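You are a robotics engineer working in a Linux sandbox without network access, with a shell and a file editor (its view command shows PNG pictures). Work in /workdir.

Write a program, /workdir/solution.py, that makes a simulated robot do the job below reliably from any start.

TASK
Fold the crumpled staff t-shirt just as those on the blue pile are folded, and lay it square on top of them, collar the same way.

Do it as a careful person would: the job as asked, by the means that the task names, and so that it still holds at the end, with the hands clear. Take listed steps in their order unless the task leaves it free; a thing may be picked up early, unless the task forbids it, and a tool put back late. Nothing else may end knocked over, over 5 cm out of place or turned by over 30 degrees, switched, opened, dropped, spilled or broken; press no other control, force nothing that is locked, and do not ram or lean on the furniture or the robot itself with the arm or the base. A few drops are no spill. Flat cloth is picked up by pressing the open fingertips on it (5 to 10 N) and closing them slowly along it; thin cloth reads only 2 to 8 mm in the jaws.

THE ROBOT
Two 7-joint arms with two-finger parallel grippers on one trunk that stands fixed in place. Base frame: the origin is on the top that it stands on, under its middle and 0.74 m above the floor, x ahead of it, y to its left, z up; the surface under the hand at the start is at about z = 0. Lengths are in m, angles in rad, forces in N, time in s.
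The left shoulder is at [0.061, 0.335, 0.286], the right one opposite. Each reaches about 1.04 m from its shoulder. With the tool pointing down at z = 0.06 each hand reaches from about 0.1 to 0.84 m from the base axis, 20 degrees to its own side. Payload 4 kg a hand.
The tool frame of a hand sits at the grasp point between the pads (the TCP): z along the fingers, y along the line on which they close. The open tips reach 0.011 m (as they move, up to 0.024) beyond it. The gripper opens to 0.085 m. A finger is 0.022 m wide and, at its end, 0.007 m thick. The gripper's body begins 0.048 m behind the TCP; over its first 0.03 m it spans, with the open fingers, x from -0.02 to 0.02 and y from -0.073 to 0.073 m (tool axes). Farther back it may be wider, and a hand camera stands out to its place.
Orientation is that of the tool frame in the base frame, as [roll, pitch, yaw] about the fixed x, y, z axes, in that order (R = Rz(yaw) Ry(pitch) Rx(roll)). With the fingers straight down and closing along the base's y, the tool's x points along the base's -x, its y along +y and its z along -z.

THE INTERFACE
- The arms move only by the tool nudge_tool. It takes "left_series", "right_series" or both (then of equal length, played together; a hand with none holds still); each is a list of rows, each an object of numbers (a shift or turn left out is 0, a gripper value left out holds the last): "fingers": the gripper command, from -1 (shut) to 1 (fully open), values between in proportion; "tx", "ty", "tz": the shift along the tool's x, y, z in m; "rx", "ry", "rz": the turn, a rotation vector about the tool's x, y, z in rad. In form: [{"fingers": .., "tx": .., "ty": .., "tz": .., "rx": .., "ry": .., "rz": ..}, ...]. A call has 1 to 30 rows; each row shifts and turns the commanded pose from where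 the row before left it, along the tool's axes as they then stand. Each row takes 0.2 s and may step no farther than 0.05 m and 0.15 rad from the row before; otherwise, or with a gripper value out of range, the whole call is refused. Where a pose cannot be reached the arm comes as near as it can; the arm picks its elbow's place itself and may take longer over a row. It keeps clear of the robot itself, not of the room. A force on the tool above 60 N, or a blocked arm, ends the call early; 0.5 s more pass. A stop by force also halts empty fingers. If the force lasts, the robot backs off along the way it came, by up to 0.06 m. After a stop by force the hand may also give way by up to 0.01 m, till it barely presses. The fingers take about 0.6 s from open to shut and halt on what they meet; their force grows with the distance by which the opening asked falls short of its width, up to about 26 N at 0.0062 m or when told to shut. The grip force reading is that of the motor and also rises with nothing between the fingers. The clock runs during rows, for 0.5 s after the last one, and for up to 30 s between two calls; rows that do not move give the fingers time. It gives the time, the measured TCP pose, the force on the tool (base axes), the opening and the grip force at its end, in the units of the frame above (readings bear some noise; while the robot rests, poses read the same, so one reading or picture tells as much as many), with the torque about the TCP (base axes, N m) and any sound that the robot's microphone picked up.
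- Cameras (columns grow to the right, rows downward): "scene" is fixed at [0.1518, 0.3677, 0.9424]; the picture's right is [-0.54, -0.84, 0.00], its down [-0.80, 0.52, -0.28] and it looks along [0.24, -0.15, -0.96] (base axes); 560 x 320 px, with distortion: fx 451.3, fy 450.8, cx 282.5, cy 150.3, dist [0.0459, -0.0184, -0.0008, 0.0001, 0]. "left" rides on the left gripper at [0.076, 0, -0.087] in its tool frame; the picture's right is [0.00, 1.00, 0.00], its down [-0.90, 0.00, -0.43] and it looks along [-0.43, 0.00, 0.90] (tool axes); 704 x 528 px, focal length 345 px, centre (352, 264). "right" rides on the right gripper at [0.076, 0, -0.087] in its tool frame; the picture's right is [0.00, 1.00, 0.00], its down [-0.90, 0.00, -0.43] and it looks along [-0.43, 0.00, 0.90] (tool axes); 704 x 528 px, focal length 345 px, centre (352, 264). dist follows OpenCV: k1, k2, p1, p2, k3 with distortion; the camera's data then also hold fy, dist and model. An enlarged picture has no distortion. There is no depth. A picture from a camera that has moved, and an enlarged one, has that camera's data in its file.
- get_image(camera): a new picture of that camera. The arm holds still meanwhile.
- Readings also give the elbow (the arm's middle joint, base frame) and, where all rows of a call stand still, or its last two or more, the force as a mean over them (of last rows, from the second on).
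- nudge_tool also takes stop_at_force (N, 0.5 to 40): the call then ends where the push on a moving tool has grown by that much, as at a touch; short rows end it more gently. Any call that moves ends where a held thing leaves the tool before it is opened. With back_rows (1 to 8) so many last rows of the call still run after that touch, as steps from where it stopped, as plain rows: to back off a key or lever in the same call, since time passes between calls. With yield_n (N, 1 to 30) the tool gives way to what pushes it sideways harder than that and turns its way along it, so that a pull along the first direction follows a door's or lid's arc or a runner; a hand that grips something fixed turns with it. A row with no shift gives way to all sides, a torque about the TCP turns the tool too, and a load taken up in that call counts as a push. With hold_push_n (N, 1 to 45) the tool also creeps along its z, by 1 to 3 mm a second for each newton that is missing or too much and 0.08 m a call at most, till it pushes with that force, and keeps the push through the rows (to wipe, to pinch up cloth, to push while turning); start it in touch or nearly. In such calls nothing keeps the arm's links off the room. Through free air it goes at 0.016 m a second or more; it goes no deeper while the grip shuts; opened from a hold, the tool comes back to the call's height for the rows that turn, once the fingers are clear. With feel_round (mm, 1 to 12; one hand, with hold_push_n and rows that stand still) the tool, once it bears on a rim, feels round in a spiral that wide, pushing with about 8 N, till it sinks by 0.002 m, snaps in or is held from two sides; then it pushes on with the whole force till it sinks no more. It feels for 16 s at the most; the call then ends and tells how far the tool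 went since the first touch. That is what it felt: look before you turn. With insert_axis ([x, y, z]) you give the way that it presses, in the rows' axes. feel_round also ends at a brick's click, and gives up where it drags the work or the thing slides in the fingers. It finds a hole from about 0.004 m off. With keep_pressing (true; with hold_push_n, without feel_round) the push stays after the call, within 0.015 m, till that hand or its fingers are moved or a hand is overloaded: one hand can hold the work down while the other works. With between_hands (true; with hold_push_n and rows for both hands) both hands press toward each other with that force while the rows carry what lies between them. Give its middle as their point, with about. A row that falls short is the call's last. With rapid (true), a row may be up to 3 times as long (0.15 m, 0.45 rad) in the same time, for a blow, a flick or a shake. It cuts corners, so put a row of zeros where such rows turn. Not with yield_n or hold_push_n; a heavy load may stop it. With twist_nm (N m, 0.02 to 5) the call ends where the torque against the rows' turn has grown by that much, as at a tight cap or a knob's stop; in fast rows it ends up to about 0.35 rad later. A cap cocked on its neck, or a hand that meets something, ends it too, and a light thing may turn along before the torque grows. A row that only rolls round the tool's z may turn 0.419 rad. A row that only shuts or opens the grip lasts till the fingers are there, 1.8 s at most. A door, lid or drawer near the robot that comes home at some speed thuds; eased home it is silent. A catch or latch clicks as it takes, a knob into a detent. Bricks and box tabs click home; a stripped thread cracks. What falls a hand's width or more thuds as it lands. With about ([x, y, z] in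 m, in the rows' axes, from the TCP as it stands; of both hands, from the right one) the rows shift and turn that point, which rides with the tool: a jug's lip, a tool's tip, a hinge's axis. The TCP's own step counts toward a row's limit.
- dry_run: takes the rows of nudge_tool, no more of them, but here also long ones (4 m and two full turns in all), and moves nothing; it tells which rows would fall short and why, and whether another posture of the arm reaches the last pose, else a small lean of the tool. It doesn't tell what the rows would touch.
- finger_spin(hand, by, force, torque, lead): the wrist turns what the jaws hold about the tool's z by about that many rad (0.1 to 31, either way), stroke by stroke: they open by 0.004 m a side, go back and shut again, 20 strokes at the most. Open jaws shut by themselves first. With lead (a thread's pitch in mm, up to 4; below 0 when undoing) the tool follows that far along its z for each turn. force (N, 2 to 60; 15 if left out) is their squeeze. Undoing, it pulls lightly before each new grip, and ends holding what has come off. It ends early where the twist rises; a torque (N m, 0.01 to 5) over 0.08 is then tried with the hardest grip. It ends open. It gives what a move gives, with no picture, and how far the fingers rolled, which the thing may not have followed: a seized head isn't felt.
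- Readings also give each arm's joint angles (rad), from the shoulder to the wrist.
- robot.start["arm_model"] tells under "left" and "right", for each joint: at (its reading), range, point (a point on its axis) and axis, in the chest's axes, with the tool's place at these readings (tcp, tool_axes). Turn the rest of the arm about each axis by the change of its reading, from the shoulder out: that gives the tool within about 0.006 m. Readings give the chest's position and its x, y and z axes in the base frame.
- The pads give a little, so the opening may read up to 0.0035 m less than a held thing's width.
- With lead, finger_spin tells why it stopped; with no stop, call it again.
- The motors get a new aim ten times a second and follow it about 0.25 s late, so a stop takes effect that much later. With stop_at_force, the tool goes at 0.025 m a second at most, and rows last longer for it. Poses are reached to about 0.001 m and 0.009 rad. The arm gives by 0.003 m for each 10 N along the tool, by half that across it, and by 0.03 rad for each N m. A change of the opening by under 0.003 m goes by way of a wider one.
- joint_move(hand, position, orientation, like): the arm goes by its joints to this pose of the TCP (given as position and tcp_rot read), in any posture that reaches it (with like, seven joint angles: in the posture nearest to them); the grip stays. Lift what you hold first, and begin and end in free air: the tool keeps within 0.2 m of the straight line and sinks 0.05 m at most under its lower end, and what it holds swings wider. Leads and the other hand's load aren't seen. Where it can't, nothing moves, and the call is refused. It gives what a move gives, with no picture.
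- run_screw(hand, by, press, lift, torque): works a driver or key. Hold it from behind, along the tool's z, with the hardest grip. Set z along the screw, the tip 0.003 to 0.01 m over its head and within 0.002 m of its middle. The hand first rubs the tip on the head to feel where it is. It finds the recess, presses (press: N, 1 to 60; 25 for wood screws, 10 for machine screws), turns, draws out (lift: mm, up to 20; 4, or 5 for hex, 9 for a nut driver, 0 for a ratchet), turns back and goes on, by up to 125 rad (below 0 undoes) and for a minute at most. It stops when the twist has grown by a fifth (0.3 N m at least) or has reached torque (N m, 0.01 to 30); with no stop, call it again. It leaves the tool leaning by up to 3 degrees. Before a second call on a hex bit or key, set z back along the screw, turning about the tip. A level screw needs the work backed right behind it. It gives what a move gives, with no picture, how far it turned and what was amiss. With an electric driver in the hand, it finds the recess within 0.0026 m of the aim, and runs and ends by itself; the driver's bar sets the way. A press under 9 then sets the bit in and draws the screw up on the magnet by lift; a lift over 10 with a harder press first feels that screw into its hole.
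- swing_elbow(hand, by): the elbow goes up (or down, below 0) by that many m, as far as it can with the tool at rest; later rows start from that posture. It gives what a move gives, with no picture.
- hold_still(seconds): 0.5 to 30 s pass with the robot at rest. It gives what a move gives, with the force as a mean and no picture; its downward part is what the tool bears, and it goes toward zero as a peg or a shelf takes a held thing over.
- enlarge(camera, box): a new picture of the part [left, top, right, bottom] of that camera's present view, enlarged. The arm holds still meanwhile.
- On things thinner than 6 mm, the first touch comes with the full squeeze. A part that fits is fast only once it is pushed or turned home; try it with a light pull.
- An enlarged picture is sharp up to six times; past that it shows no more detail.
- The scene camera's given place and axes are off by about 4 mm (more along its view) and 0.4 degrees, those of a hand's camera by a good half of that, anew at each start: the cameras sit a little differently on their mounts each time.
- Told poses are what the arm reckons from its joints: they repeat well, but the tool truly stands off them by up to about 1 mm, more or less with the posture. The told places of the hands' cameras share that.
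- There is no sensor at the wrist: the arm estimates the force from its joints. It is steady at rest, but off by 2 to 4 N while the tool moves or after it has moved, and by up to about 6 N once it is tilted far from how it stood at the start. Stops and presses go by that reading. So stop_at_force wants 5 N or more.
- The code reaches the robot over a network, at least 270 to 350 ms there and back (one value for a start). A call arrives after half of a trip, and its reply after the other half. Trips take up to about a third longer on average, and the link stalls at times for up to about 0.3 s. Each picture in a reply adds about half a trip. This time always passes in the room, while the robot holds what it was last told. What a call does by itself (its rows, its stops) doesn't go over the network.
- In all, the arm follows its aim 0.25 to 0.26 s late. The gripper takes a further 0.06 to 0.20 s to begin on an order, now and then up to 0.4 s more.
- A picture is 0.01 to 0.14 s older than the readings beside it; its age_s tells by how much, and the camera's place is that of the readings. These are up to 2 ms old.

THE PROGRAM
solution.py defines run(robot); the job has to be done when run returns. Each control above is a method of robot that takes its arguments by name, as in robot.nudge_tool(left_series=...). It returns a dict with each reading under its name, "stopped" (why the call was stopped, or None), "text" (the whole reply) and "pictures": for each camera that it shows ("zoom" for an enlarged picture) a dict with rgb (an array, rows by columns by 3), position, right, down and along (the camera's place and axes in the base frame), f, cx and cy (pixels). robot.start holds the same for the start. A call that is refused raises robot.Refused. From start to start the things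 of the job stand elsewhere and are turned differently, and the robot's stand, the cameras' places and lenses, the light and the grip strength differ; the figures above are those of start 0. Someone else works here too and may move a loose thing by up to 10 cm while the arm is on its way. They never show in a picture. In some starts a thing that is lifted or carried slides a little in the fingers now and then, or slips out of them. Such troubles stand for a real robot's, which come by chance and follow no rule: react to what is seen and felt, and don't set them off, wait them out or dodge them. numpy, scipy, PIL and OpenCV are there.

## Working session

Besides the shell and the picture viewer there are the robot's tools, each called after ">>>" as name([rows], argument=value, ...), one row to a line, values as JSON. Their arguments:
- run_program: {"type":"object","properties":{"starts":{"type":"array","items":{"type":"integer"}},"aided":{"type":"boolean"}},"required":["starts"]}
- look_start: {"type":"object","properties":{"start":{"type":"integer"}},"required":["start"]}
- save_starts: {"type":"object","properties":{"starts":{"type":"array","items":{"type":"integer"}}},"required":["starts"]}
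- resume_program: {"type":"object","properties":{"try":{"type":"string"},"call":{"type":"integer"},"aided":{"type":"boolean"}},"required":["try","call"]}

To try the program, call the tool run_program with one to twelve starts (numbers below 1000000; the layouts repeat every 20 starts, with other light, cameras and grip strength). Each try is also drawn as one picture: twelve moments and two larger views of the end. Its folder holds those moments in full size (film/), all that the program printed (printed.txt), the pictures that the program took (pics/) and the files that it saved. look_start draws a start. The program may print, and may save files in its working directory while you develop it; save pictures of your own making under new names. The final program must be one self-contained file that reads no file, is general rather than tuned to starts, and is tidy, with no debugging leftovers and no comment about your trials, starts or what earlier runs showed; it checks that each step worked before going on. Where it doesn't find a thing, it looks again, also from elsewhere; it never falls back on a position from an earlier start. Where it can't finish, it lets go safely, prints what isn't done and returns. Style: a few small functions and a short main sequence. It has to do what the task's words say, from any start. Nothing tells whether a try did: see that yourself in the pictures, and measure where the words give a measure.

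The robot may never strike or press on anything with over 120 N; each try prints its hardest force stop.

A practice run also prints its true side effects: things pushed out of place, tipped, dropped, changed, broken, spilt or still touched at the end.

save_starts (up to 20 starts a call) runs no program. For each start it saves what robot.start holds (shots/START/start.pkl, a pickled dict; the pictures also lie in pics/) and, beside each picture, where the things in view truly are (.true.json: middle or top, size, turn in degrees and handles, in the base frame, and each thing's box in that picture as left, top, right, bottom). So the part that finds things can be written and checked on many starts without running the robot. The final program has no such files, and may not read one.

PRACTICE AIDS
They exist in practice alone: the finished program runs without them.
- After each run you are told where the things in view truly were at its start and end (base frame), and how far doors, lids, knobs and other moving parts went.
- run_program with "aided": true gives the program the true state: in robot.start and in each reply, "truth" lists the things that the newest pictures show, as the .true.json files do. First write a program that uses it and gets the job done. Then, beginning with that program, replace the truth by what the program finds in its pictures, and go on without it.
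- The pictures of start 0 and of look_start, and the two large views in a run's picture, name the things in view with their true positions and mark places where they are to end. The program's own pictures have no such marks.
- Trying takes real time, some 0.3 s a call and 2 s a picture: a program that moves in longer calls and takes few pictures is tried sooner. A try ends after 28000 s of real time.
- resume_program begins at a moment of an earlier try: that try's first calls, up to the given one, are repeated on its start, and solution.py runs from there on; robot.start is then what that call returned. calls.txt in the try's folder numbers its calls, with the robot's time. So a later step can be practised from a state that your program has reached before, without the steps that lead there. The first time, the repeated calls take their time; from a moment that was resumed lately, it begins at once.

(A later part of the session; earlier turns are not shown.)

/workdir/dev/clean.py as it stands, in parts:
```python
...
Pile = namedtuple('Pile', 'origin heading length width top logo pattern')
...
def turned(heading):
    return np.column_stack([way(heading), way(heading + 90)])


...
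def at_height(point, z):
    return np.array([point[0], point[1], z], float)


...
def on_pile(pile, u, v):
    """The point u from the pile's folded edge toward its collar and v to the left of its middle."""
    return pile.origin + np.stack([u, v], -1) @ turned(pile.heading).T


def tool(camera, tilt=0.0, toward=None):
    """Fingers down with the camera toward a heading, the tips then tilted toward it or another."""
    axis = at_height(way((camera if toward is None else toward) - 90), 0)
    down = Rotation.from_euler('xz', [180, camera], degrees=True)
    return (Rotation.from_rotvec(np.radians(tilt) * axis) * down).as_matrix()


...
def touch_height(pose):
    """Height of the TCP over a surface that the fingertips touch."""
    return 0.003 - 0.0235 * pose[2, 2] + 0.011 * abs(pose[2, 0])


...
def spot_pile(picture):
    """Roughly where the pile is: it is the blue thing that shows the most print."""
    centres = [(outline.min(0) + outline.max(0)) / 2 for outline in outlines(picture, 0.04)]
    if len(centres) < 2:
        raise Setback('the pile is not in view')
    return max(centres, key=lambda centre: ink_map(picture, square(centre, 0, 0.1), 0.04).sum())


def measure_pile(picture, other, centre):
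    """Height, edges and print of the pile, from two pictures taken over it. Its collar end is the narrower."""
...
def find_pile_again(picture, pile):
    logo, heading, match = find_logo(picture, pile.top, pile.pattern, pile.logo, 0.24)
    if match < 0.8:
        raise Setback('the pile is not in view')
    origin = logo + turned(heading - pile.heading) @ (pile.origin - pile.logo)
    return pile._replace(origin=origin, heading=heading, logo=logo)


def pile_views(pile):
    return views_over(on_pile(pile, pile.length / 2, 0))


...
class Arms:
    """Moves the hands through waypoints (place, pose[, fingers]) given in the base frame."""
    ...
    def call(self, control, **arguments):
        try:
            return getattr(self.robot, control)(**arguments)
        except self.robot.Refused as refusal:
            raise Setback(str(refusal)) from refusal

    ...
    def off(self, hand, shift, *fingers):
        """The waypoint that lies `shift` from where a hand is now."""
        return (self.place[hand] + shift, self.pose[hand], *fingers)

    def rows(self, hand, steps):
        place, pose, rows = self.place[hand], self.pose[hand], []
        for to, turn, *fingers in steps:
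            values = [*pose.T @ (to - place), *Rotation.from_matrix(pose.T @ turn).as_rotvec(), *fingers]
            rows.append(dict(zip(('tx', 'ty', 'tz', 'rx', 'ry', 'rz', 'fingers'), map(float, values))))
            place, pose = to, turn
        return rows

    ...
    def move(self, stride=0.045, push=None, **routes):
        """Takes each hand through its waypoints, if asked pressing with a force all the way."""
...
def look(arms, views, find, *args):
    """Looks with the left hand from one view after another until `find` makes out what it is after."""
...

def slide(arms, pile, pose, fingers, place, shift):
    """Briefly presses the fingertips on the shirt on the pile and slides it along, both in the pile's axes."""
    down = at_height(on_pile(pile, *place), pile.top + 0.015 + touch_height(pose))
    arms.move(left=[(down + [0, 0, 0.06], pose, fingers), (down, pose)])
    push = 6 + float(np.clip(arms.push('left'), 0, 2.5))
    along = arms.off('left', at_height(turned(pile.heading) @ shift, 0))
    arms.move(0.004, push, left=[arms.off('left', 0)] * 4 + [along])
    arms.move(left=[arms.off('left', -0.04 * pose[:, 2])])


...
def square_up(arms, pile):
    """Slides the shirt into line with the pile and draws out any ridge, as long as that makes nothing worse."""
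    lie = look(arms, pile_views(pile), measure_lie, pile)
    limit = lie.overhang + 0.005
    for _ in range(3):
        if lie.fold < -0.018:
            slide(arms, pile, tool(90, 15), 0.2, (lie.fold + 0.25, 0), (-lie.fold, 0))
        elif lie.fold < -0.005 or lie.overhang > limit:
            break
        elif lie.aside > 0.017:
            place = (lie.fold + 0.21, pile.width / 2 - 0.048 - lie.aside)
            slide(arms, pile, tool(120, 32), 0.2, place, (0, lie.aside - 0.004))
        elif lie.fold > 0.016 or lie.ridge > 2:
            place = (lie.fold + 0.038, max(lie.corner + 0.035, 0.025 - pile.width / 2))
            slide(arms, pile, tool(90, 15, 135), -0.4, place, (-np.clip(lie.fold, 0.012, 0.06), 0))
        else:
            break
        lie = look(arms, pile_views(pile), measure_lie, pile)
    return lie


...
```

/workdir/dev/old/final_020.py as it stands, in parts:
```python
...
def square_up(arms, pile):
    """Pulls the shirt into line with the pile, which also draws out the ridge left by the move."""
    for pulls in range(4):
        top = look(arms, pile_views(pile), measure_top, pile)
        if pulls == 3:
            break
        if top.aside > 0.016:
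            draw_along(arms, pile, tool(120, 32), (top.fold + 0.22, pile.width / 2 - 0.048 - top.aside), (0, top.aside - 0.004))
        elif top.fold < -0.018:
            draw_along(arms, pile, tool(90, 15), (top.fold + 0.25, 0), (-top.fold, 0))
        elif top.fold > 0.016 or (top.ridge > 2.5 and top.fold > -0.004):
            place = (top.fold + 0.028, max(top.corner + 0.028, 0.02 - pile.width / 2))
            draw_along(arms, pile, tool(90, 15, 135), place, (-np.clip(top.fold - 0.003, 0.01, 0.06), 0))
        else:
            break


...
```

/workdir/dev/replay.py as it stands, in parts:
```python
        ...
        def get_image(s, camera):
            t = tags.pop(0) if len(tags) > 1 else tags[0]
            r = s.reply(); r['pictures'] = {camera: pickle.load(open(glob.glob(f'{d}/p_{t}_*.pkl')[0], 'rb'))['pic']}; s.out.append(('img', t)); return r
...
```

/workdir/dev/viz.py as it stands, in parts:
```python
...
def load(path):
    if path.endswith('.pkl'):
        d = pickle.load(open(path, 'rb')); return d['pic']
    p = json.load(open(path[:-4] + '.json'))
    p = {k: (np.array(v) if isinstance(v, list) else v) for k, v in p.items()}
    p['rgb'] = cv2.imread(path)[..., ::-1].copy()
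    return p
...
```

```bash
cd /workdir/dev; cat > tail2.py <<'E'


# ---- development only ----
import pickle, time, sys
T0 = time.time(); LOG = open('log.txt', 'w')
np.set_printoptions(precision=4, suppress=True, legacy='1.25')
def log(*a): print(*[round(float(x), 4) if isinstance(x, (float, np.floating)) else x for x in a], file=LOG, flush=True)
def callers():
    f, out = sys._getframe(2), []
    while f: out.append(f.f_code.co_name); f = f.f_back
    return out
_note, _run, _lie, _let_go, COUNT = Arms.note, run, measure_lie, let_go, {}
def note(s, r, hands):
    _note(s, r, hands); c = [n for n in callers() if n not in ('move', 'carry', 'press_and_shut', 'persist', 'run', '<dictcomp>')][:2]
    log(f"  [{'/'.join(c)}] real {time.time() - T0:.0f} t {r['t']}", *[f"| {h[0]} {r[h + '_position']} F {r[h + '_force']} o {r[h + '_opening']} q {np.round(r[h + '_joint angles'], 1).tolist()}" for h in hands], r.get('stopped') or '')
def picture(s, hand='left'):
    c = callers(); r = s.robot.get_image(camera=hand); pic = r['pictures'][hand]
    step = next((n for n in c if n in TAGS), 'again'); tag = ('h' if 'pinch' in c else 'v') + TAGS.get(step, 'p')
    COUNT[tag] = COUNT.get(tag, -1) + 1; tag += 'abcdefghijklmnop'[COUNT[tag]] if COUNT[tag] else ''
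    pickle.dump(dict(pic=pic, truth=r.get('truth')), open(f'p_{tag}_{hand}.pkl', 'wb')); log('  pic', tag)
    return pic
def measure_lie(picture, pile):
    lie = _lie(picture, pile); log('top', np.array(lie), 'over'); return lie
def let_go(arms):
    log('SETBACK', sys.exc_info()[1]); _let_go(arms)
TAGS = dict(survey_pile='s', bring_round='0', turn_over='1', fold_sides='2', fold_onto_pile='3', square_up='4')
Arms.note, Arms.picture = note, picture
E
cat > mkres.py <<'E'
import sys,pickle,glob,numpy as np
from clean import *
d=f'/workdir/runs/{sys.argv[1]}'
g=lambda t:pickle.load(open(glob.glob(f'{d}/p_{t}_*.pkl')[0],'rb'))['pic']
pile=measure_pile(g('vsc'),g('vsb'),spot_pile(g('vs'))); pile=find_pile_again(g('vp'),pile)
print(measure_lie(g('v4'),pile))
open('/workdir/solution.py','w').write(open('clean.py').read()+open('tail2.py').read()+f'''
def run(robot):
    arms = Arms(robot)
    pile = Pile(np.array({pile.origin.tolist()}), {float(pile.heading)}, {pile.length}, {pile.width}, {float(pile.top)}, np.array({pile.logo.tolist()}), None)
    print(square_up(arms, pile))
''')
E
python3 mkres.py 028_start98; tail -6 ../solution.py
```

```text
Lie(fold=np.float64(0.01800000000000007), corner=np.float64(-0.14538233084101515), aside=np.float64(0.0011167956807969226), overhang=np.float64(0.019634561766029734), ridge=np.float64(7.6501688366931315))
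Arms.note, Arms.picture = note, picture

def run(robot):
    arms = Arms(robot)
    pile = Pile(np.array([0.01813713793054622, 0.7979221747142521]), 0.0, 0.3523223102092743, 0.28515875339508057, 0.03251515239236821, np.array([0.14766061089476937, 0.8014835876047254]), None)
    print(square_up(arms, pile))
```

>>> resume_program(try="028_start98", call=84)

```text
start 98: the program ran to its end; ended at 237 s after 7 calls; force stops 0; side effects: none; picture: runs/029_start98/film.png
truly, at the start (base frame, m): crumpled staff t-shirt middle [0.286, 0.455, 0.021], its own corners (two of the hem, then the upper outer ends) [[0.181, 0.554, 0.002], [0.166, 0.422, 0.001], [0.175, 0.569, 0.025], [0.374, 0.459, 0.027]], the middle of its top edge [0.497, 0.544, 0.002], 27% lying open; folded staff t-shirt middle [0.195, 0.802, 0.029], turned -89.0 degrees; folded staff t-shirt middle [0.201, 0.794, 0.009], turned -91.0 degrees
truly, at the end (base frame, m): crumpled staff t-shirt middle [0.164, 0.784, 0.051], its own corners (two of the hem, then the upper outer ends) [[0.29, 0.818, 0.047], [0.267, 0.729, 0.054], [0.224, 0.847, 0.057], [0.211, 0.741, 0.049]], the middle of its top edge [0.354, 0.765, 0.041], 28% lying open; folded staff t-shirt middle [0.193, 0.804, 0.029], turned -88.0 degrees
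Lie(fold=-0.009983333333333285, corner=-0.14610799947122943, aside=0.016775216069076226, overhang=0.019969780035531664, ridge=6.025678573320983)
```

```bash
cd /workdir/dev; cut -c1-170 ../runs/029_start98/log.txt; python3 t4.py 029 'v4,v4b,v4c' 98 0.0008 1
```

```text
  [__init__/<module>] real 1078 t 225.2 | l [0.1955, 0.742, 0.3897] F [-1.1, 0.5, 0.0] o 0.0851 q [-0.7, 0.1, 0.6, 1.5, -0.0, 1.3, -0.3] | r [0.461, -0.0794, 0.3006] F [1
  [look/square_up] real 1079 t 226.5 | l [0.1943, 0.7415, 0.3896] F [-1.4, 0.1, 0.5] o 0.0851 q [-0.7, 0.1, 0.6, 1.5, -0.0, 1.3, -0.3] 
  pic v4
top [ 0.018  -0.1453  0.0009  0.0196  7.9927] over
  [slide/square_up] real 1086 t 230.0 | l [0.0738, 0.6857, 0.0761] F [-0.2, -1.3, 2.5] o 0.0255 q [-0.9, 0.5, 0.5, 2.3, -0.1, 0.3, -0.1] 
  [slide/square_up] real 1121 t 232.7 | l [0.0555, 0.6871, 0.071] F [2.0, 0.3, 4.1] o 0.027 q [-1.0, 0.5, 0.5, 2.3, -0.1, 0.2, -0.0] 
  [slide/square_up] real 1133 t 233.7 | l [0.0625, 0.6799, 0.1083] F [0.1, 0.0, 0.1] o 0.0247 q [-0.9, 0.4, 0.6, 2.3, -0.0, 0.4, -0.1] 
  [look/square_up] real 1138 t 236.1 | l [0.1956, 0.7401, 0.3897] F [-0.4, -2.4, -0.4] o 0.0847 q [-0.6, 0.1, 0.7, 1.5, -0.0, 1.3, -0.3] 
  pic v4b
top [-0.01   -0.1461  0.0168  0.02    6.0257] over
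```

View /workdir/dev/o.png

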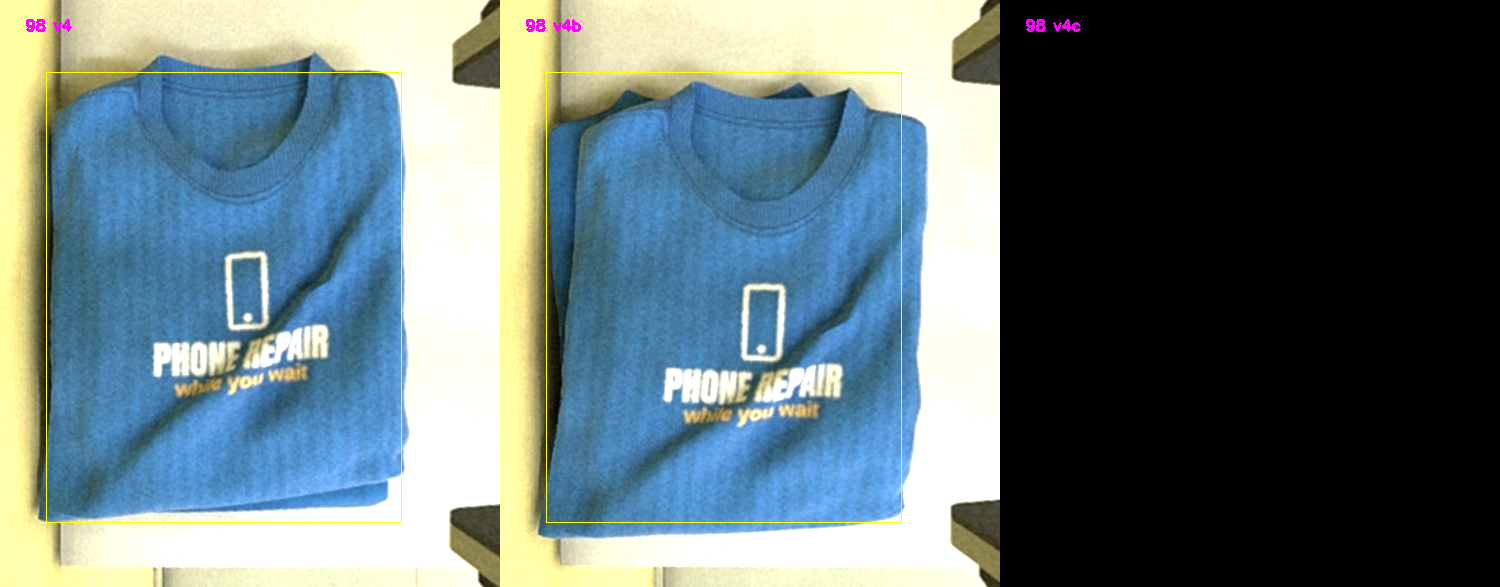

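```bash
cd /workdir/dev; cat > mkres.py <<'E'
import sys,pickle,glob,numpy as np,textwrap
from clean import *
d=f'/workdir/runs/{sys.argv[1]}'
g=lambda t:pickle.load(open(glob.glob(f'{d}/p_{t}_*.pkl')[0],'rb'))['pic']
pile=measure_pile(g('vsc'),g('vsb'),spot_pile(g('vs'))); pile=find_pile_again(g('vp'),pile)
body=open(sys.argv[2]).read() if len(sys.argv)>2 else ''
open('/workdir/solution.py','w').write(open('clean.py').read()+open('tail2.py').read()+body+f'''
def run(robot):
    arms = Arms(robot)
    pile = Pile(np.array({pile.origin.tolist()}), {float(pile.heading)}, {pile.length}, {pile.width}, {float(pile.top)}, np.array({pile.logo.tolist()}), None)
    print(square_up(arms, pile))
''')
E
cat > e1.py <<'E'
def square_up(arms, pile):
    see = lambda: look(arms, pile_views(pile), measure_lie, pile)
    lie = see()
    pose = tool(90, 15, 135); place = (lie.fold + 0.038, max(lie.corner + 0.035, 0.025 - pile.width / 2))
    down = at_height(on_pile(pile, *place), pile.top + 0.015 + touch_height(pose))
    arms.move(left=[(down + [0, 0, 0.06], pose, -0.4), (down + [0, 0, 0.012], pose)])
    arms.move(left=[arms.off('left', [0, 0, 0.001]), arms.off('left', 0)] * 6)
    lie = see()
    arms.move(left=[(down + [0, 0, 0.06], pose, -0.4), (down, pose)])
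    arms.move(left=[arms.off('left', -0.04 * pose[:, 2])])
    lie = see()
    slide(arms, pile, tool(90, 15), 0.2, (lie.fold + 0.25, 0), (0, 0))
    lie = see()
    return lie
E
python3 mkres.py 028_start98 e1.py
```

```text
(no output)
```

>>> resume_program(try="028_start98", call=84)

```text
start 98: the program ran to its end; ended at 253 s after 15 calls; force stops 0; side effects: none; picture: runs/030_start98/film.png
truly, at the start (base frame, m): crumpled staff t-shirt middle [0.286, 0.455, 0.021], its own corners (two of the hem, then the upper outer ends) [[0.181, 0.554, 0.002], [0.166, 0.422, 0.001], [0.175, 0.569, 0.025], [0.374, 0.459, 0.027]], the middle of its top edge [0.497, 0.544, 0.002], 27% lying open; folded staff t-shirt middle [0.195, 0.802, 0.029], turned -89.0 degrees; folded staff t-shirt middle [0.201, 0.794, 0.009], turned -91.0 degrees
truly, at the end (base frame, m): crumpled staff t-shirt middle [0.187, 0.796, 0.052], its own corners (two of the hem, then the upper outer ends) [[0.311, 0.84, 0.047], [0.294, 0.75, 0.054], [0.243, 0.863, 0.057], [0.238, 0.757, 0.049]], the middle of its top edge [0.379, 0.792, 0.041], 28% lying open; folded staff t-shirt middle [0.193, 0.804, 0.029], turned -88.0 degrees; folded staff t-shirt middle [0.201, 0.795, 0.009], turned -91.0 degrees
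Lie(fold=0.01700000000000007, corner=-0.14340806612668666, aside=0.00081698361770563, overhang=0.01976284233821546, ridge=5.948916968250643)
```

```bash
cd /workdir/dev; cut -c1-120 ../runs/030_start98/log.txt; python3 t4.py 030 'v4,v4b,v4c,v4d' 98 0.001 1
```

```text
  [__init__/<module>] real 1 t 225.2 | l [0.1955, 0.742, 0.3897] F [-1.1, 0.5, 0.0] o 0.0851 q [-0.7, 0.1, 0.6, 1.5, -0.
  [look/<lambda>] real 2 t 226.5 | l [0.1943, 0.7415, 0.3896] F [-1.4, 0.1, 0.5] o 0.0851 q [-0.7, 0.1, 0.6, 1.5, -0.0, 
  pic v4
top [ 0.018  -0.1454  0.0008  0.0194  7.9002] over
  [square_up/<module>] real 15 t 230.7 | l [0.0751, 0.6868, 0.0873] F [0.3, -1.0, 0.3] o 0.0255 q [-0.9, 0.5, 0.6, 2.3, 
  [square_up/<module>] real 38 t 234.0 | l [0.075, 0.6866, 0.0872] F [1.4, -0.9, -0.1] o 0.0255 q [-0.9, 0.5, 0.6, 2.3, 
  [look/<lambda>] real 49 t 236.8 | l [0.1932, 0.7411, 0.3913] F [-1.4, -0.4, 0.7] o 0.0851 q [-0.7, 0.1, 0.7, 1.5, -0.0
  pic v4b
top [ 0.017  -0.1455  0.001   0.0199  7.4797] over
  [square_up/<module>] real 56 t 240.2 | l [0.0742, 0.6875, 0.0761] F [0.9, -2.4, 5.6] o 0.0258 q [-0.9, 0.5, 0.5, 2.3, 
  [square_up/<module>] real 64 t 241.2 | l [0.0815, 0.68, 0.1125] F [0.4, -0.5, -1.7] o 0.0258 q [-0.8, 0.4, 0.6, 2.3, -
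  [look/<lambda>] real 69 t 243.7 | l [0.1956, 0.7422, 0.3896] F [0.2, -0.2, 0.4] o 0.0851 q [-0.6, 0.2, 0.7, 1.5, -0.1,
  pic v4c
top [ 0.017  -0.1437  0.001   0.0197  6.5559] over
  [slide/square_up] real 75 t 247.1 | l [0.2862, 0.7992, 0.0762] F [0.1, -0.2, 1.1] o 0.0513 q [-0.7, 0.7, 0.5, 1.8, -0.
  [slide/square_up] real 87 t 248.9 | l [0.2858, 0.8006, 0.0705] F [0.5, -0.3, 2.9] o 0.0517 q [-0.7, 0.7, 0.5, 1.8, -0.
  [slide/square_up] real 94 t 250.0 | l [0.2854, 0.7905, 0.1077] F [0.2, -0.9, -1.2] o 0.0513 q [-0.7, 0.6, 0.5, 1.8, -0
  [look/<lambda>] real 98 t 252.6 | l [0.1954, 0.7403, 0.3911] F [0.3, -1.6, -0.3] o 0.0851 q [-0.6, 0.1, 0.7, 1.5, -0.0
  pic v4d
top [ 0.017  -0.1434  0.0008  0.0198  5.9489] over
```

View /workdir/dev/o.png

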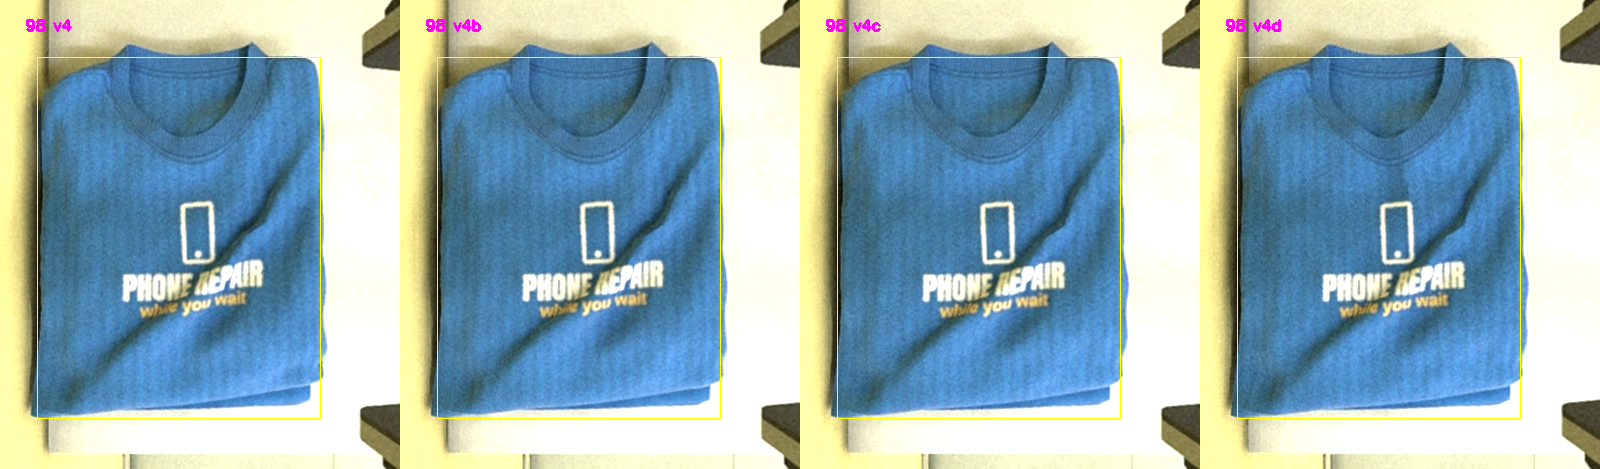

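```bash
cd /workdir/dev; cat > e2.py <<'E'
def square_up(arms, pile):
    see = lambda: look(arms, pile_views(pile), measure_lie, pile)
    lie = see()
    pose = tool(90, 15, 135); place = (lie.fold + 0.038, max(lie.corner + 0.035, 0.025 - pile.width / 2))
    down = at_height(on_pile(pile, *place), pile.top + 0.015 + touch_height(pose))
    arms.move(left=[(down + [0, 0, 0.06], pose, -0.4), (down + [0, 0, 0.006], pose)])
    for d in (0.003, 0, -0.0015, -0.003, -0.0045, -0.006):
        arms.move(left=[(down + [0, 0, d], pose)] * 3)
        arms.picture('left')
    arms.move(left=[arms.off('left', -0.04 * pose[:, 2])])
    return see()
E
python3 mkres.py 028_start98 e2.py
```

```text
(no output)
```

>>> resume_program(try="028_start98", call=84)

```text
start 98: the program ran to its end; ended at 246 s after 18 calls; force stops 0; side effects: none; picture: runs/031_start98/film.png
truly, at the start (base frame, m): crumpled staff t-shirt middle [0.286, 0.455, 0.021], its own corners (two of the hem, then the upper outer ends) [[0.181, 0.554, 0.002], [0.166, 0.422, 0.001], [0.175, 0.569, 0.025], [0.374, 0.459, 0.027]], the middle of its top edge [0.497, 0.544, 0.002], 27% lying open; folded staff t-shirt middle [0.195, 0.802, 0.029], turned -89.0 degrees; folded staff t-shirt middle [0.201, 0.794, 0.009], turned -91.0 degrees
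truly, at the end (base frame, m): crumpled staff t-shirt middle [0.156, 0.755, 0.05], its own corners (two of the hem, then the upper outer ends) [[0.281, 0.784, 0.047], [0.256, 0.695, 0.054], [0.216, 0.814, 0.057], [0.2, 0.709, 0.049]], the middle of its top edge [0.344, 0.729, 0.041], 27% lying open; folded staff t-shirt middle [0.193, 0.804, 0.029], turned -88.0 degrees
Lie(fold=-0.008916666666666618, corner=-0.1552762921505515, aside=0.03508797043837353, overhang=0.03778852585451006, ridge=5.8706041467656656)
```

```bash
cd /workdir/dev; cut -c1-120 ../runs/031_start98/log.txt; python3 -c "
import pickle,cv2,numpy as np
ims=[pickle.load(open(f'../runs/031_start98/p_v4{t}_left.pkl','rb'))['pic']['rgb'][...,::-1] for t in 'bcdefg']
cv2.imwrite('o.png',cv2.resize(np.vstack([np.hstack(ims[:3]),np.hstack(ims[3:])]),None,fx=.8,fy=.8))"
```

```text
  [__init__/<module>] real 1 t 225.2 | l [0.1955, 0.742, 0.3897] F [-1.1, 0.5, 0.0] o 0.0851 q [-0.7, 0.1, 0.6, 1.5, -0.
  [look/<lambda>] real 2 t 226.5 | l [0.1943, 0.7415, 0.3896] F [-1.4, 0.1, 0.5] o 0.0851 q [-0.7, 0.1, 0.6, 1.5, -0.0, 
  pic v4
top [ 0.018  -0.1454  0.0008  0.0194  7.9002] over
  [square_up/<module>] real 11 t 230.0 | l [0.0738, 0.6864, 0.0811] F [0.6, -1.0, 1.2] o 0.0255 q [-0.9, 0.5, 0.5, 2.3, 
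  [square_up/<module>] real 22 t 231.5 | l [0.0747, 0.6871, 0.079] F [0.2, -1.6, 2.2] o 0.0255 q [-0.9, 0.5, 0.5, 2.3, -
  pic v4b
  [square_up/<module>] real 44 t 233.4 | l [0.074, 0.6869, 0.0756] F [-0.5, -1.6, 3.3] o 0.0258 q [-0.9, 0.5, 0.5, 2.3, 
  pic v4c
  [square_up/<module>] real 67 t 235.4 | l [0.0743, 0.6886, 0.0738] F [-0.7, -2.6, 3.4] o 0.0274 q [-1.0, 0.5, 0.5, 2.3,
  pic v4d
  [square_up/<module>] real 95 t 237.4 | l [0.0737, 0.6867, 0.0724] F [-1.5, -2.3, 3.2] o 0.0277 q [-1.0, 0.5, 0.5, 2.3,
  pic v4e
  [square_up/<module>] real 128 t 239.3 | l [0.0739, 0.6872, 0.0705] F [-1.9, -2.1, 4.2] o 0.0277 q [-0.9, 0.5, 0.5, 2.3
  pic v4f
  [square_up/<module>] real 170 t 241.3 | l [0.0739, 0.6875, 0.0694] F [-2.2, -3.0, 4.7] o 0.0281 q [-1.0, 0.5, 0.5, 2.3
  pic v4g
  [square_up/<module>] real 209 t 242.9 | l [0.0824, 0.6817, 0.1069] F [0.0, 0.2, 0.3] o 0.0251 q [-0.8, 0.4, 0.6, 2.3, 
  [look/<lambda>] real 224 t 245.5 | l [0.1945, 0.7405, 0.3905] F [-0.3, 0.6, -0.5] o 0.0851 q [-0.6, 0.1, 0.7, 1.5, -0.
  pic v4h
top [-0.0089 -0.1553  0.0351  0.0378  5.8706] over
```

View /workdir/dev/o.png

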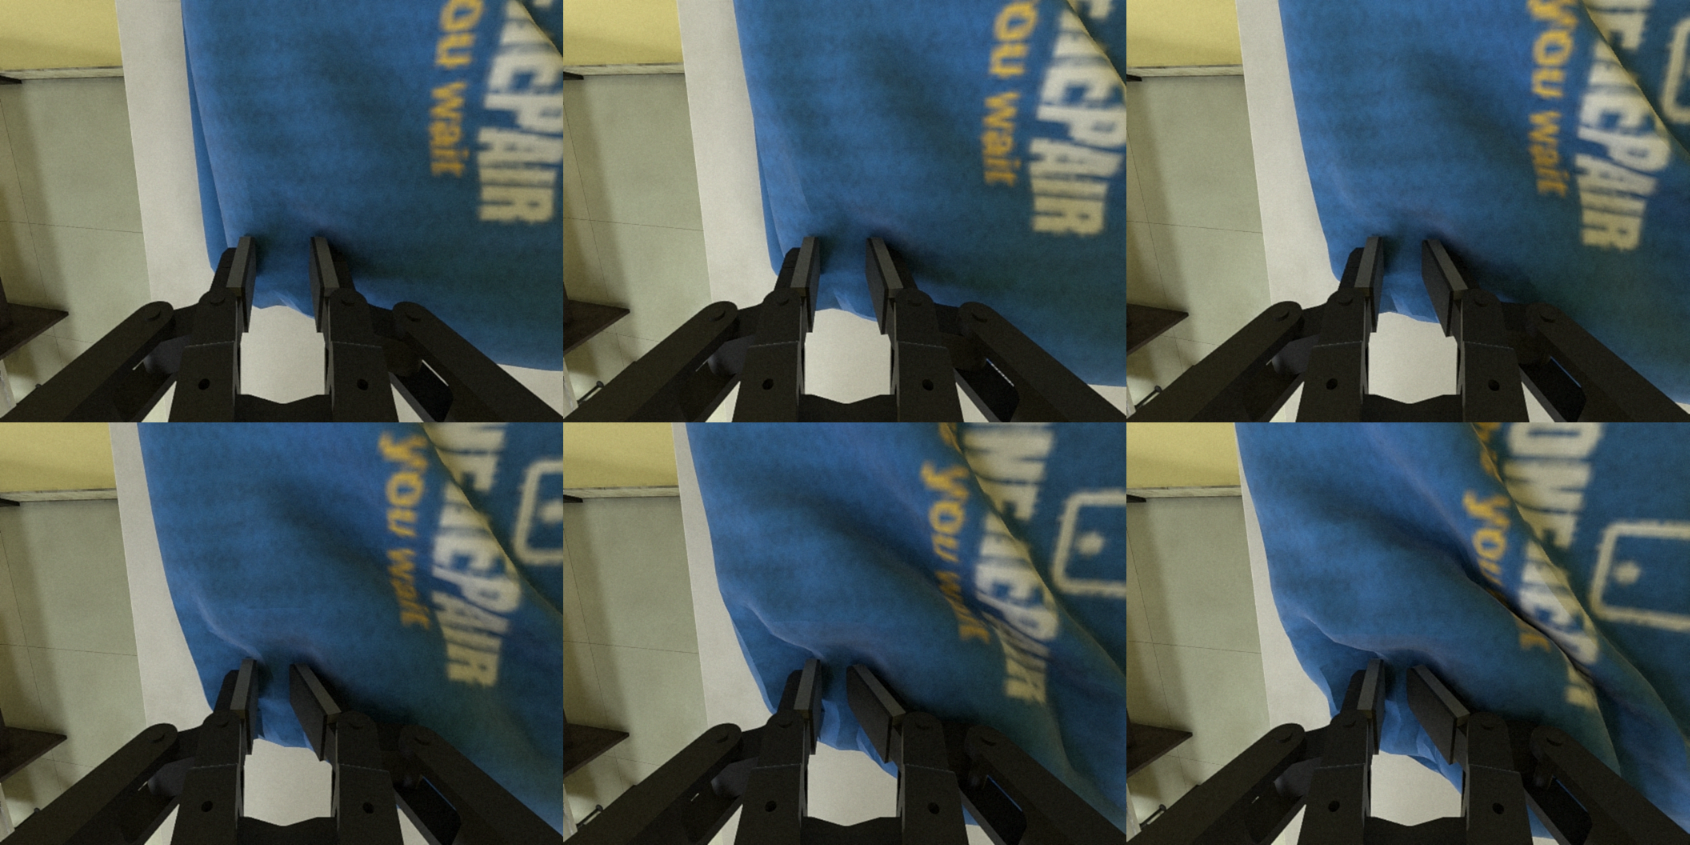

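```bash
cd /workdir/dev; python3 - <<'E'
s=open('clean.py').read()
s=s.replace('''def slide(arms, pile, pose, fingers, place, shift):
    """Briefly presses the fingertips on the shirt on the pile and slides it along, both in the pile's axes."""''','''def slide(arms, pile, pose, place, shift):
    """Presses the shut fingers on the shirt on the pile at a place and slides it along, both in the pile's axes."""''')
s=s.replace("(down + [0, 0, 0.06], pose, fingers), (down, pose)]","(down + [0, 0, 0.06], pose, -1), (down, pose)]")
s=s.replace("tool(90, 15), 0.2, (","tool(90, 15), (").replace("tool(120, 32), 0.2, place","tool(120, 32), place").replace("tool(90, 15, 135), -0.4, place","tool(90, 15, 135), place")
s=s.replace("place = (lie.fold + 0.038, max(","place = (lie.fold + 0.045, max(")
open('clean.py','w').write(s)
E
python3 mkres.py 028_start98
```

```text
(no output)
```

>>> resume_program(try="028_start98", call=84)

```text
start 98: the program ran to its end; ended at 246 s after 12 calls; force stops 0; side effects: none; picture: runs/032_start98/film.png
truly, at the start (base frame, m): crumpled staff t-shirt middle [0.286, 0.455, 0.021], its own corners (two of the hem, then the upper outer ends) [[0.181, 0.554, 0.002], [0.166, 0.422, 0.001], [0.175, 0.569, 0.025], [0.374, 0.459, 0.027]], the middle of its top edge [0.497, 0.544, 0.002], 27% lying open; folded staff t-shirt middle [0.195, 0.802, 0.029], turned -89.0 degrees; folded staff t-shirt middle [0.201, 0.794, 0.009], turned -91.0 degrees
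truly, at the end (base frame, m): crumpled staff t-shirt middle [0.169, 0.787, 0.051], its own corners (two of the hem, then the upper outer ends) [[0.296, 0.824, 0.047], [0.274, 0.734, 0.054], [0.229, 0.851, 0.057], [0.218, 0.745, 0.049]], the middle of its top edge [0.36, 0.771, 0.041], 28% lying open; folded staff t-shirt middle [0.193, 0.804, 0.029], turned -88.0 degrees; folded staff t-shirt middle [0.201, 0.795, 0.009], turned -91.0 degrees
Lie(fold=-0.005499999999999949, corner=-0.14583823969382326, aside=0.012754190159817935, overhang=0.017014927627520333, ridge=2.3160904597539442)
```

```bash
cd /workdir/dev; cut -c1-120 ../runs/032_start98/log.txt; python3 t4.py 032 'v4,v4b,v4c,v4d' 98 0.001 1
```

```text
  [__init__/<module>] real 2 t 225.2 | l [0.1955, 0.742, 0.3897] F [-1.1, 0.5, 0.0] o 0.0851 q [-0.7, 0.1, 0.6, 1.5, -0.
  [look/square_up] real 3 t 226.5 | l [0.1943, 0.7415, 0.3896] F [-1.4, 0.1, 0.5] o 0.0851 q [-0.7, 0.1, 0.6, 1.5, -0.0,
  pic v4
top [ 0.018  -0.1454  0.0008  0.0194  7.9002] over
  [slide/square_up] real 14 t 230.0 | l [0.0809, 0.6863, 0.0752] F [0.3, -1.4, 1.8] o 0.0 q [-0.9, 0.5, 0.5, 2.3, -0.1, 
  [slide/square_up] real 58 t 232.6 | l [0.0624, 0.6872, 0.0718] F [1.3, -1.0, 5.3] o 0.0 q [-1.0, 0.5, 0.5, 2.3, -0.1, 
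  [slide/square_up] real 77 t 233.7 | l [0.0697, 0.6798, 0.1084] F [-0.3, -0.1, -0.3] o 0.0 q [-0.9, 0.4, 0.6, 2.3, -0.0
  [look/square_up] real 82 t 236.3 | l [0.1947, 0.7399, 0.3904] F [-0.2, -2.1, 0.0] o 0.0851 q [-0.6, 0.1, 0.7, 1.5, -0.
  pic v4b
top [-0.0022 -0.1461  0.0124  0.0157  5.0738] over
  [slide/square_up] real 90 t 239.7 | l [0.0606, 0.6878, 0.0758] F [0.6, -0.3, 1.0] o 0.0 q [-1.0, 0.5, 0.5, 2.3, -0.1, 
  [slide/square_up] real 111 t 242.0 | l [0.0489, 0.6887, 0.0712] F [3.7, -0.9, 2.1] o 0.0 q [-1.0, 0.5, 0.5, 2.3, -0.1,
  [slide/square_up] real 120 t 243.0 | l [0.0551, 0.6809, 0.1095] F [0.6, 0.0, -0.4] o 0.0 q [-0.9, 0.4, 0.6, 2.3, -0.1,
  [look/square_up] real 127 t 245.4 | l [0.1957, 0.7422, 0.3893] F [-0.6, 0.7, -0.6] o 0.0851 q [-0.6, 0.2, 0.7, 1.5, -0
  pic v4c
top [-0.0055 -0.1458  0.0128  0.017   2.3161] over
```

View /workdir/dev/o.png

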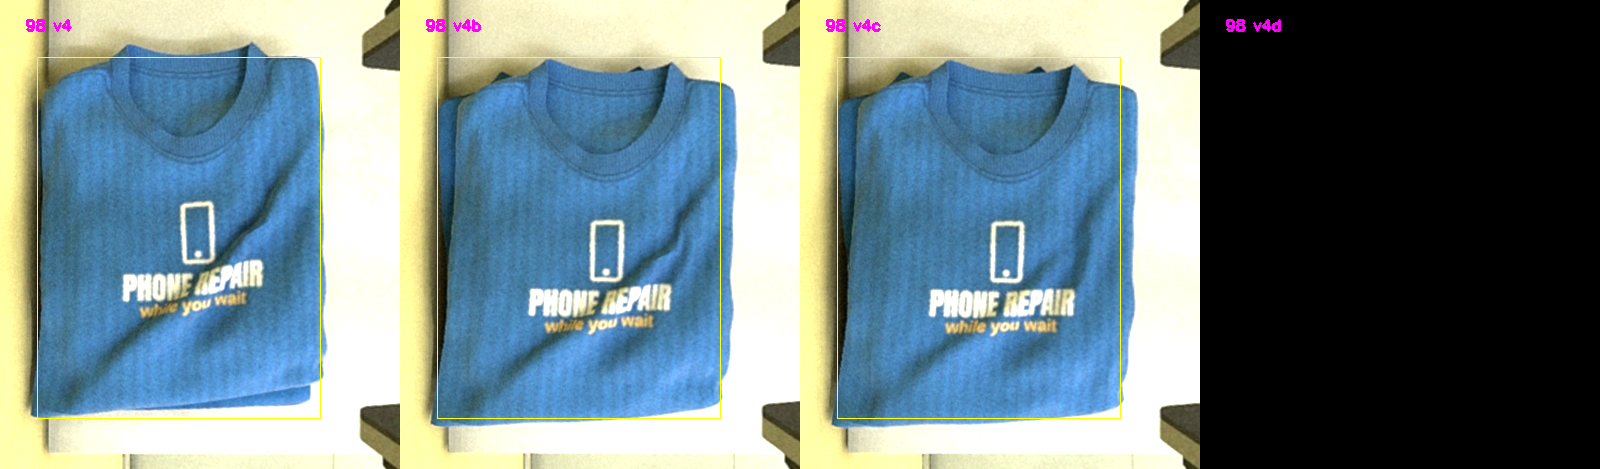

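```bash
cd /workdir/dev; sed -i 's/pose, -0.4)/pose, -1)/; s/lie.fold + 0.038/lie.fold + 0.045/' e2.py; python3 mkres.py 028_start98 e2.py
```

```text
(no output)
```

>>> resume_program(try="028_start98", call=84)

```text
start 98: the program ran to its end; ended at 246 s after 18 calls; force stops 0; side effects: none; picture: runs/033_start98/film.png
truly, at the start (base frame, m): crumpled staff t-shirt middle [0.286, 0.455, 0.021], its own corners (two of the hem, then the upper outer ends) [[0.181, 0.554, 0.002], [0.166, 0.422, 0.001], [0.175, 0.569, 0.025], [0.374, 0.459, 0.027]], the middle of its top edge [0.497, 0.544, 0.002], 27% lying open; folded staff t-shirt middle [0.195, 0.802, 0.029], turned -89.0 degrees; folded staff t-shirt middle [0.201, 0.794, 0.009], turned -91.0 degrees
truly, at the end (base frame, m): crumpled staff t-shirt middle [0.171, 0.763, 0.051], its own corners (two of the hem, then the upper outer ends) [[0.295, 0.798, 0.047], [0.273, 0.707, 0.054], [0.229, 0.825, 0.057], [0.217, 0.719, 0.049]], the middle of its top edge [0.36, 0.746, 0.041], 27% lying open; folded staff t-shirt middle [0.193, 0.804, 0.029], turned -88.0 degrees
Lie(fold=0.003516666666666725, corner=-0.15353747128188389, aside=0.030800905755918484, overhang=0.031544757881892455, ridge=5.619331554308814)
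```

```bash
cd /workdir/dev; cut -c1-120 ../runs/033_start98/log.txt; python3 -c "
import pickle,cv2,numpy as np
ims=[pickle.load(open(f'../runs/033_start98/p_v4{t}_left.pkl','rb'))['pic']['rgb'][...,::-1] for t in 'bcdefg']
cv2.imwrite('o.png',cv2.resize(np.vstack([np.hstack(ims[:3]),np.hstack(ims[3:])]),None,fx=.7,fy=.7))"
```

```text
  [__init__/<module>] real 2 t 225.2 | l [0.1955, 0.742, 0.3897] F [-1.1, 0.5, 0.0] o 0.0851 q [-0.7, 0.1, 0.6, 1.5, -0.
  [look/<lambda>] real 3 t 226.5 | l [0.1943, 0.7415, 0.3896] F [-1.4, 0.1, 0.5] o 0.0851 q [-0.7, 0.1, 0.6, 1.5, -0.0, 
  pic v4
top [ 0.018  -0.1454  0.0008  0.0194  7.9002] over
  [square_up/<module>] real 12 t 230.0 | l [0.0808, 0.6864, 0.0816] F [0.9, -0.7, 0.6] o 0.0 q [-0.9, 0.5, 0.5, 2.3, -0.
  [square_up/<module>] real 25 t 231.5 | l [0.0816, 0.6872, 0.0785] F [0.3, -1.3, 1.6] o 0.0 q [-0.9, 0.5, 0.5, 2.3, -0.
  pic v4b
  [square_up/<module>] real 43 t 233.4 | l [0.0816, 0.6874, 0.0757] F [0.4, -1.1, 1.8] o 0.0 q [-0.9, 0.5, 0.5, 2.3, -0.
  pic v4c
  [square_up/<module>] real 68 t 235.4 | l [0.0801, 0.6873, 0.0732] F [-0.2, -2.5, 3.9] o 0.0 q [-0.9, 0.5, 0.5, 2.3, -0
  pic v4d
  [square_up/<module>] real 107 t 237.4 | l [0.0803, 0.6871, 0.0728] F [-1.6, -2.9, 4.5] o 0.0 q [-0.9, 0.5, 0.5, 2.3, -
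  pic v4e
  [square_up/<module>] real 169 t 239.3 | l [0.0812, 0.6872, 0.0716] F [-2.6, -3.5, 7.5] o 0.0 q [-0.9, 0.5, 0.5, 2.3, -
  pic v4f
  [square_up/<module>] real 241 t 241.3 | l [0.0817, 0.6877, 0.0717] F [-1.2, -4.9, 9.6] o 0.0 q [-0.9, 0.5, 0.5, 2.3, -
  pic v4g
  [square_up/<module>] real 271 t 242.8 | l [0.09, 0.681, 0.1059] F [0.2, 0.3, 0.4] o 0.0 q [-0.8, 0.4, 0.6, 2.3, -0.0, 
  [look/<lambda>] real 280 t 245.3 | l [0.1958, 0.7422, 0.3896] F [0.2, 0.6, -0.3] o 0.0851 q [-0.6, 0.2, 0.7, 1.5, -0.0
  pic v4h
top [ 0.0035 -0.1535  0.0308  0.0315  5.6193] over
```

View /workdir/dev/o.png

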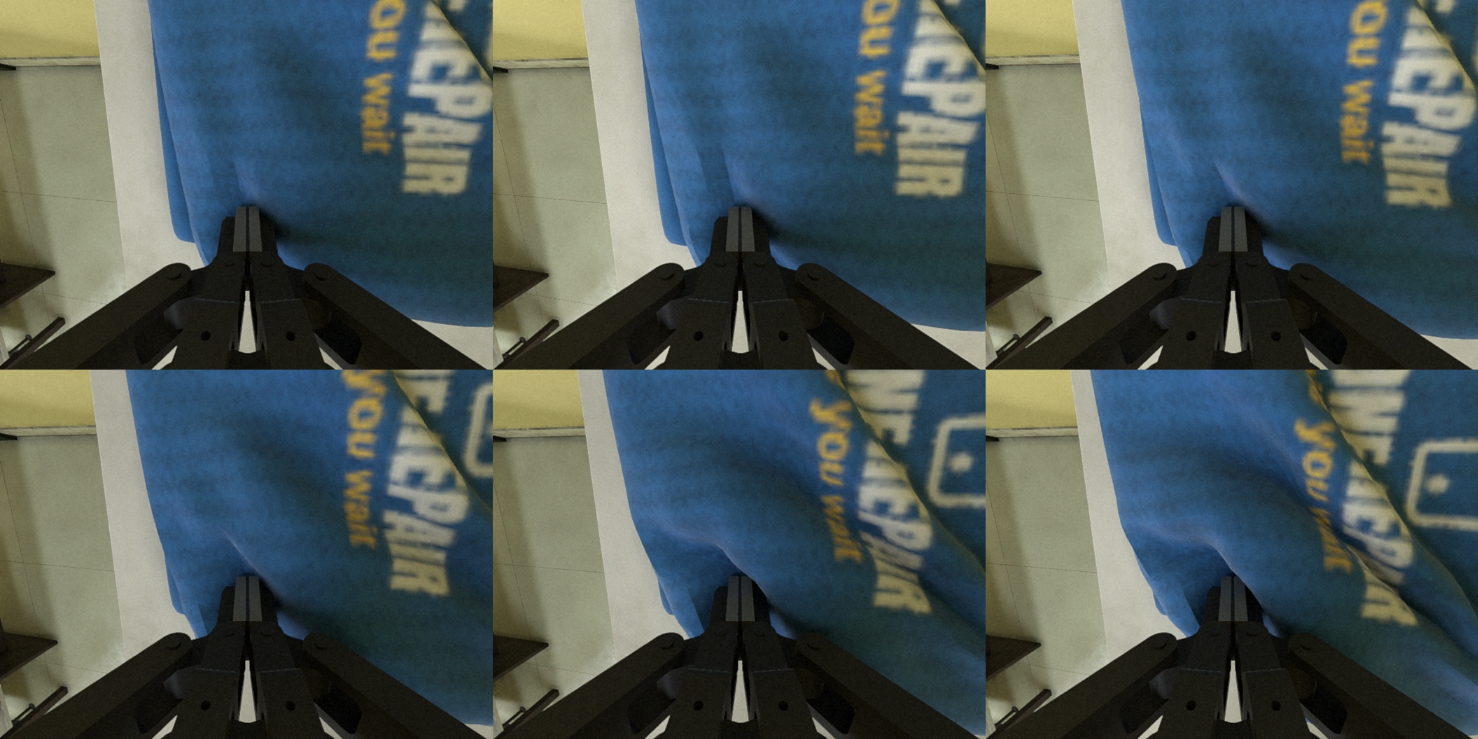

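```bash
cd /workdir/dev; cat > e3.py <<'E'
def slide(arms, pile, pose, place, shift):
    down = at_height(on_pile(pile, *place), pile.top + 0.017 + touch_height(pose))
    arms.move(left=[(down + [0, 0, 0.06], pose, -1), (down, pose)])
    push = 6 + float(np.clip(arms.push('left'), 0, 2.5))
    along = at_height(turned(pile.heading) @ shift, 0)
    arms.move(push=push, left=[arms.off('left', f * along) for f in (0, 0, 0, 0, 0.5, 1, 1)] + [arms.off('left', along - 0.044 * pose[:, 2])])
E
python3 mkres.py 028_start98 e3.py
```

```text
(no output)
```

>>> resume_program(try="028_start98", call=84)

```text
start 98: the program ran to its end; ended at 244 s after 10 calls; force stops 0; side effects: none; picture: runs/034_start98/film.png
truly, at the start (base frame, m): crumpled staff t-shirt middle [0.286, 0.455, 0.021], its own corners (two of the hem, then the upper outer ends) [[0.181, 0.554, 0.002], [0.166, 0.422, 0.001], [0.175, 0.569, 0.025], [0.374, 0.459, 0.027]], the middle of its top edge [0.497, 0.544, 0.002], 27% lying open; folded staff t-shirt middle [0.195, 0.802, 0.029], turned -89.0 degrees; folded staff t-shirt middle [0.201, 0.794, 0.009], turned -91.0 degrees
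truly, at the end (base frame, m): crumpled staff t-shirt middle [0.183, 0.795, 0.052], its own corners (two of the hem, then the upper outer ends) [[0.31, 0.839, 0.048], [0.29, 0.748, 0.055], [0.242, 0.863, 0.057], [0.235, 0.757, 0.049]], the middle of its top edge [0.371, 0.784, 0.041], 28% lying open; folded staff t-shirt middle [0.193, 0.804, 0.029], turned -88.0 degrees; folded staff t-shirt middle [0.201, 0.795, 0.009], turned -91.0 degrees
Lie(fold=0.012000000000000066, corner=-0.14129112961966084, aside=0.003677726055072411, overhang=0.013879448955065543, ridge=0.7549147290113617)
```

```bash
cd /workdir/dev; cut -c1-120 ../runs/034_start98/log.txt; cat > e4.py <<'E'
def slide(arms, pile, pose, place, shift):
    down = at_height(on_pile(pile, *place), pile.top + 0.019 + touch_height(pose))
    arms.move(left=[(down + [0, 0, 0.06], pose, -1), (down, pose)])
    along = at_height(turned(pile.heading) @ shift, 0)
    sink = [arms.off('left', 0.001 * k * pose[:, 2]) for k in range(1, 12)]
    low = sink[-1][0]
    steps = sink + [(low + f * along, pose) for f in (0.5, 1, 1)] + [(low + along - 0.044 * pose[:, 2], pose)]
    r = arms.call('nudge_tool', left_series=arms.rows('left', steps), stop_at_force=5, back_rows=4)
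    arms.note(r, ['left']); log(r['text'])
E
python3 mkres.py 028_start98 e4.py
```

```text
  [__init__/<module>] real 2 t 225.2 | l [0.1955, 0.742, 0.3897] F [-1.1, 0.5, 0.0] o 0.0851 q [-0.7, 0.1, 0.6, 1.5, -0.
  [look/square_up] real 4 t 226.5 | l [0.1943, 0.7415, 0.3896] F [-1.4, 0.1, 0.5] o 0.0851 q [-0.7, 0.1, 0.6, 1.5, -0.0,
  pic v4
top [ 0.018  -0.1454  0.0008  0.0194  7.9002] over
  [slide/square_up] real 14 t 230.0 | l [0.0815, 0.6863, 0.0778] F [0.4, -1.0, 0.9] o 0.0 q [-0.9, 0.5, 0.5, 2.3, -0.1, 
  [slide/square_up] real 44 t 232.4 | l [0.0696, 0.6793, 0.11] F [1.0, 1.3, -0.5] o 0.0 q [-0.9, 0.4, 0.6, 2.3, -0.0, 0.
  [look/square_up] real 52 t 234.9 | l [0.1954, 0.7416, 0.3898] F [0.4, -0.7, 0.7] o 0.0851 q [-0.6, 0.2, 0.7, 1.5, -0.0
  pic v4b
top [ 0.013  -0.1418  0.0017  0.0169  2.2561] over
  [slide/square_up] real 66 t 238.5 | l [0.0782, 0.6924, 0.0764] F [0.0, -0.3, 2.2] o 0.0 q [-0.9, 0.5, 0.5, 2.3, -0.1, 
  [slide/square_up] real 94 t 240.9 | l [0.0719, 0.6859, 0.1095] F [0.4, -1.1, -0.9] o 0.0 q [-0.9, 0.4, 0.6, 2.3, -0.1,
  [look/square_up] real 98 t 243.4 | l [0.1952, 0.7422, 0.389] F [0.0, 1.6, -1.0] o 0.0851 q [-0.6, 0.2, 0.7, 1.5, -0.0,
  pic v4c
top [ 0.012  -0.1413  0.0037  0.0139  0.7549] over
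```

>>> resume_program(try="028_start98", call=84)

```text
start 98: the program ran to its end; ended at 260 s after 14 calls; force stops 0; side effects: none; picture: runs/035_start98/film.png
truly, at the start (base frame, m): crumpled staff t-shirt middle [0.286, 0.455, 0.021], its own corners (two of the hem, then the upper outer ends) [[0.181, 0.554, 0.002], [0.166, 0.422, 0.001], [0.175, 0.569, 0.025], [0.374, 0.459, 0.027]], the middle of its top edge [0.497, 0.544, 0.002], 27% lying open; folded staff t-shirt middle [0.195, 0.802, 0.029], turned -89.0 degrees; folded staff t-shirt middle [0.201, 0.794, 0.009], turned -91.0 degrees
truly, at the end (base frame, m): crumpled staff t-shirt middle [0.174, 0.791, 0.051], its own corners (two of the hem, then the upper outer ends) [[0.301, 0.829, 0.047], [0.28, 0.739, 0.054], [0.234, 0.855, 0.057], [0.224, 0.75, 0.049]], the middle of its top edge [0.364, 0.775, 0.041], 29% lying open; folded staff t-shirt middle [0.193, 0.804, 0.029], turned -88.0 degrees; folded staff t-shirt middle [0.201, 0.795, 0.009], turned -91.0 degrees
Lie(fold=0.0026666666666667247, corner=-0.14289458597039972, aside=0.0094634730803701, overhang=0.012867411247069221, ridge=1.6837072296323914)
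```

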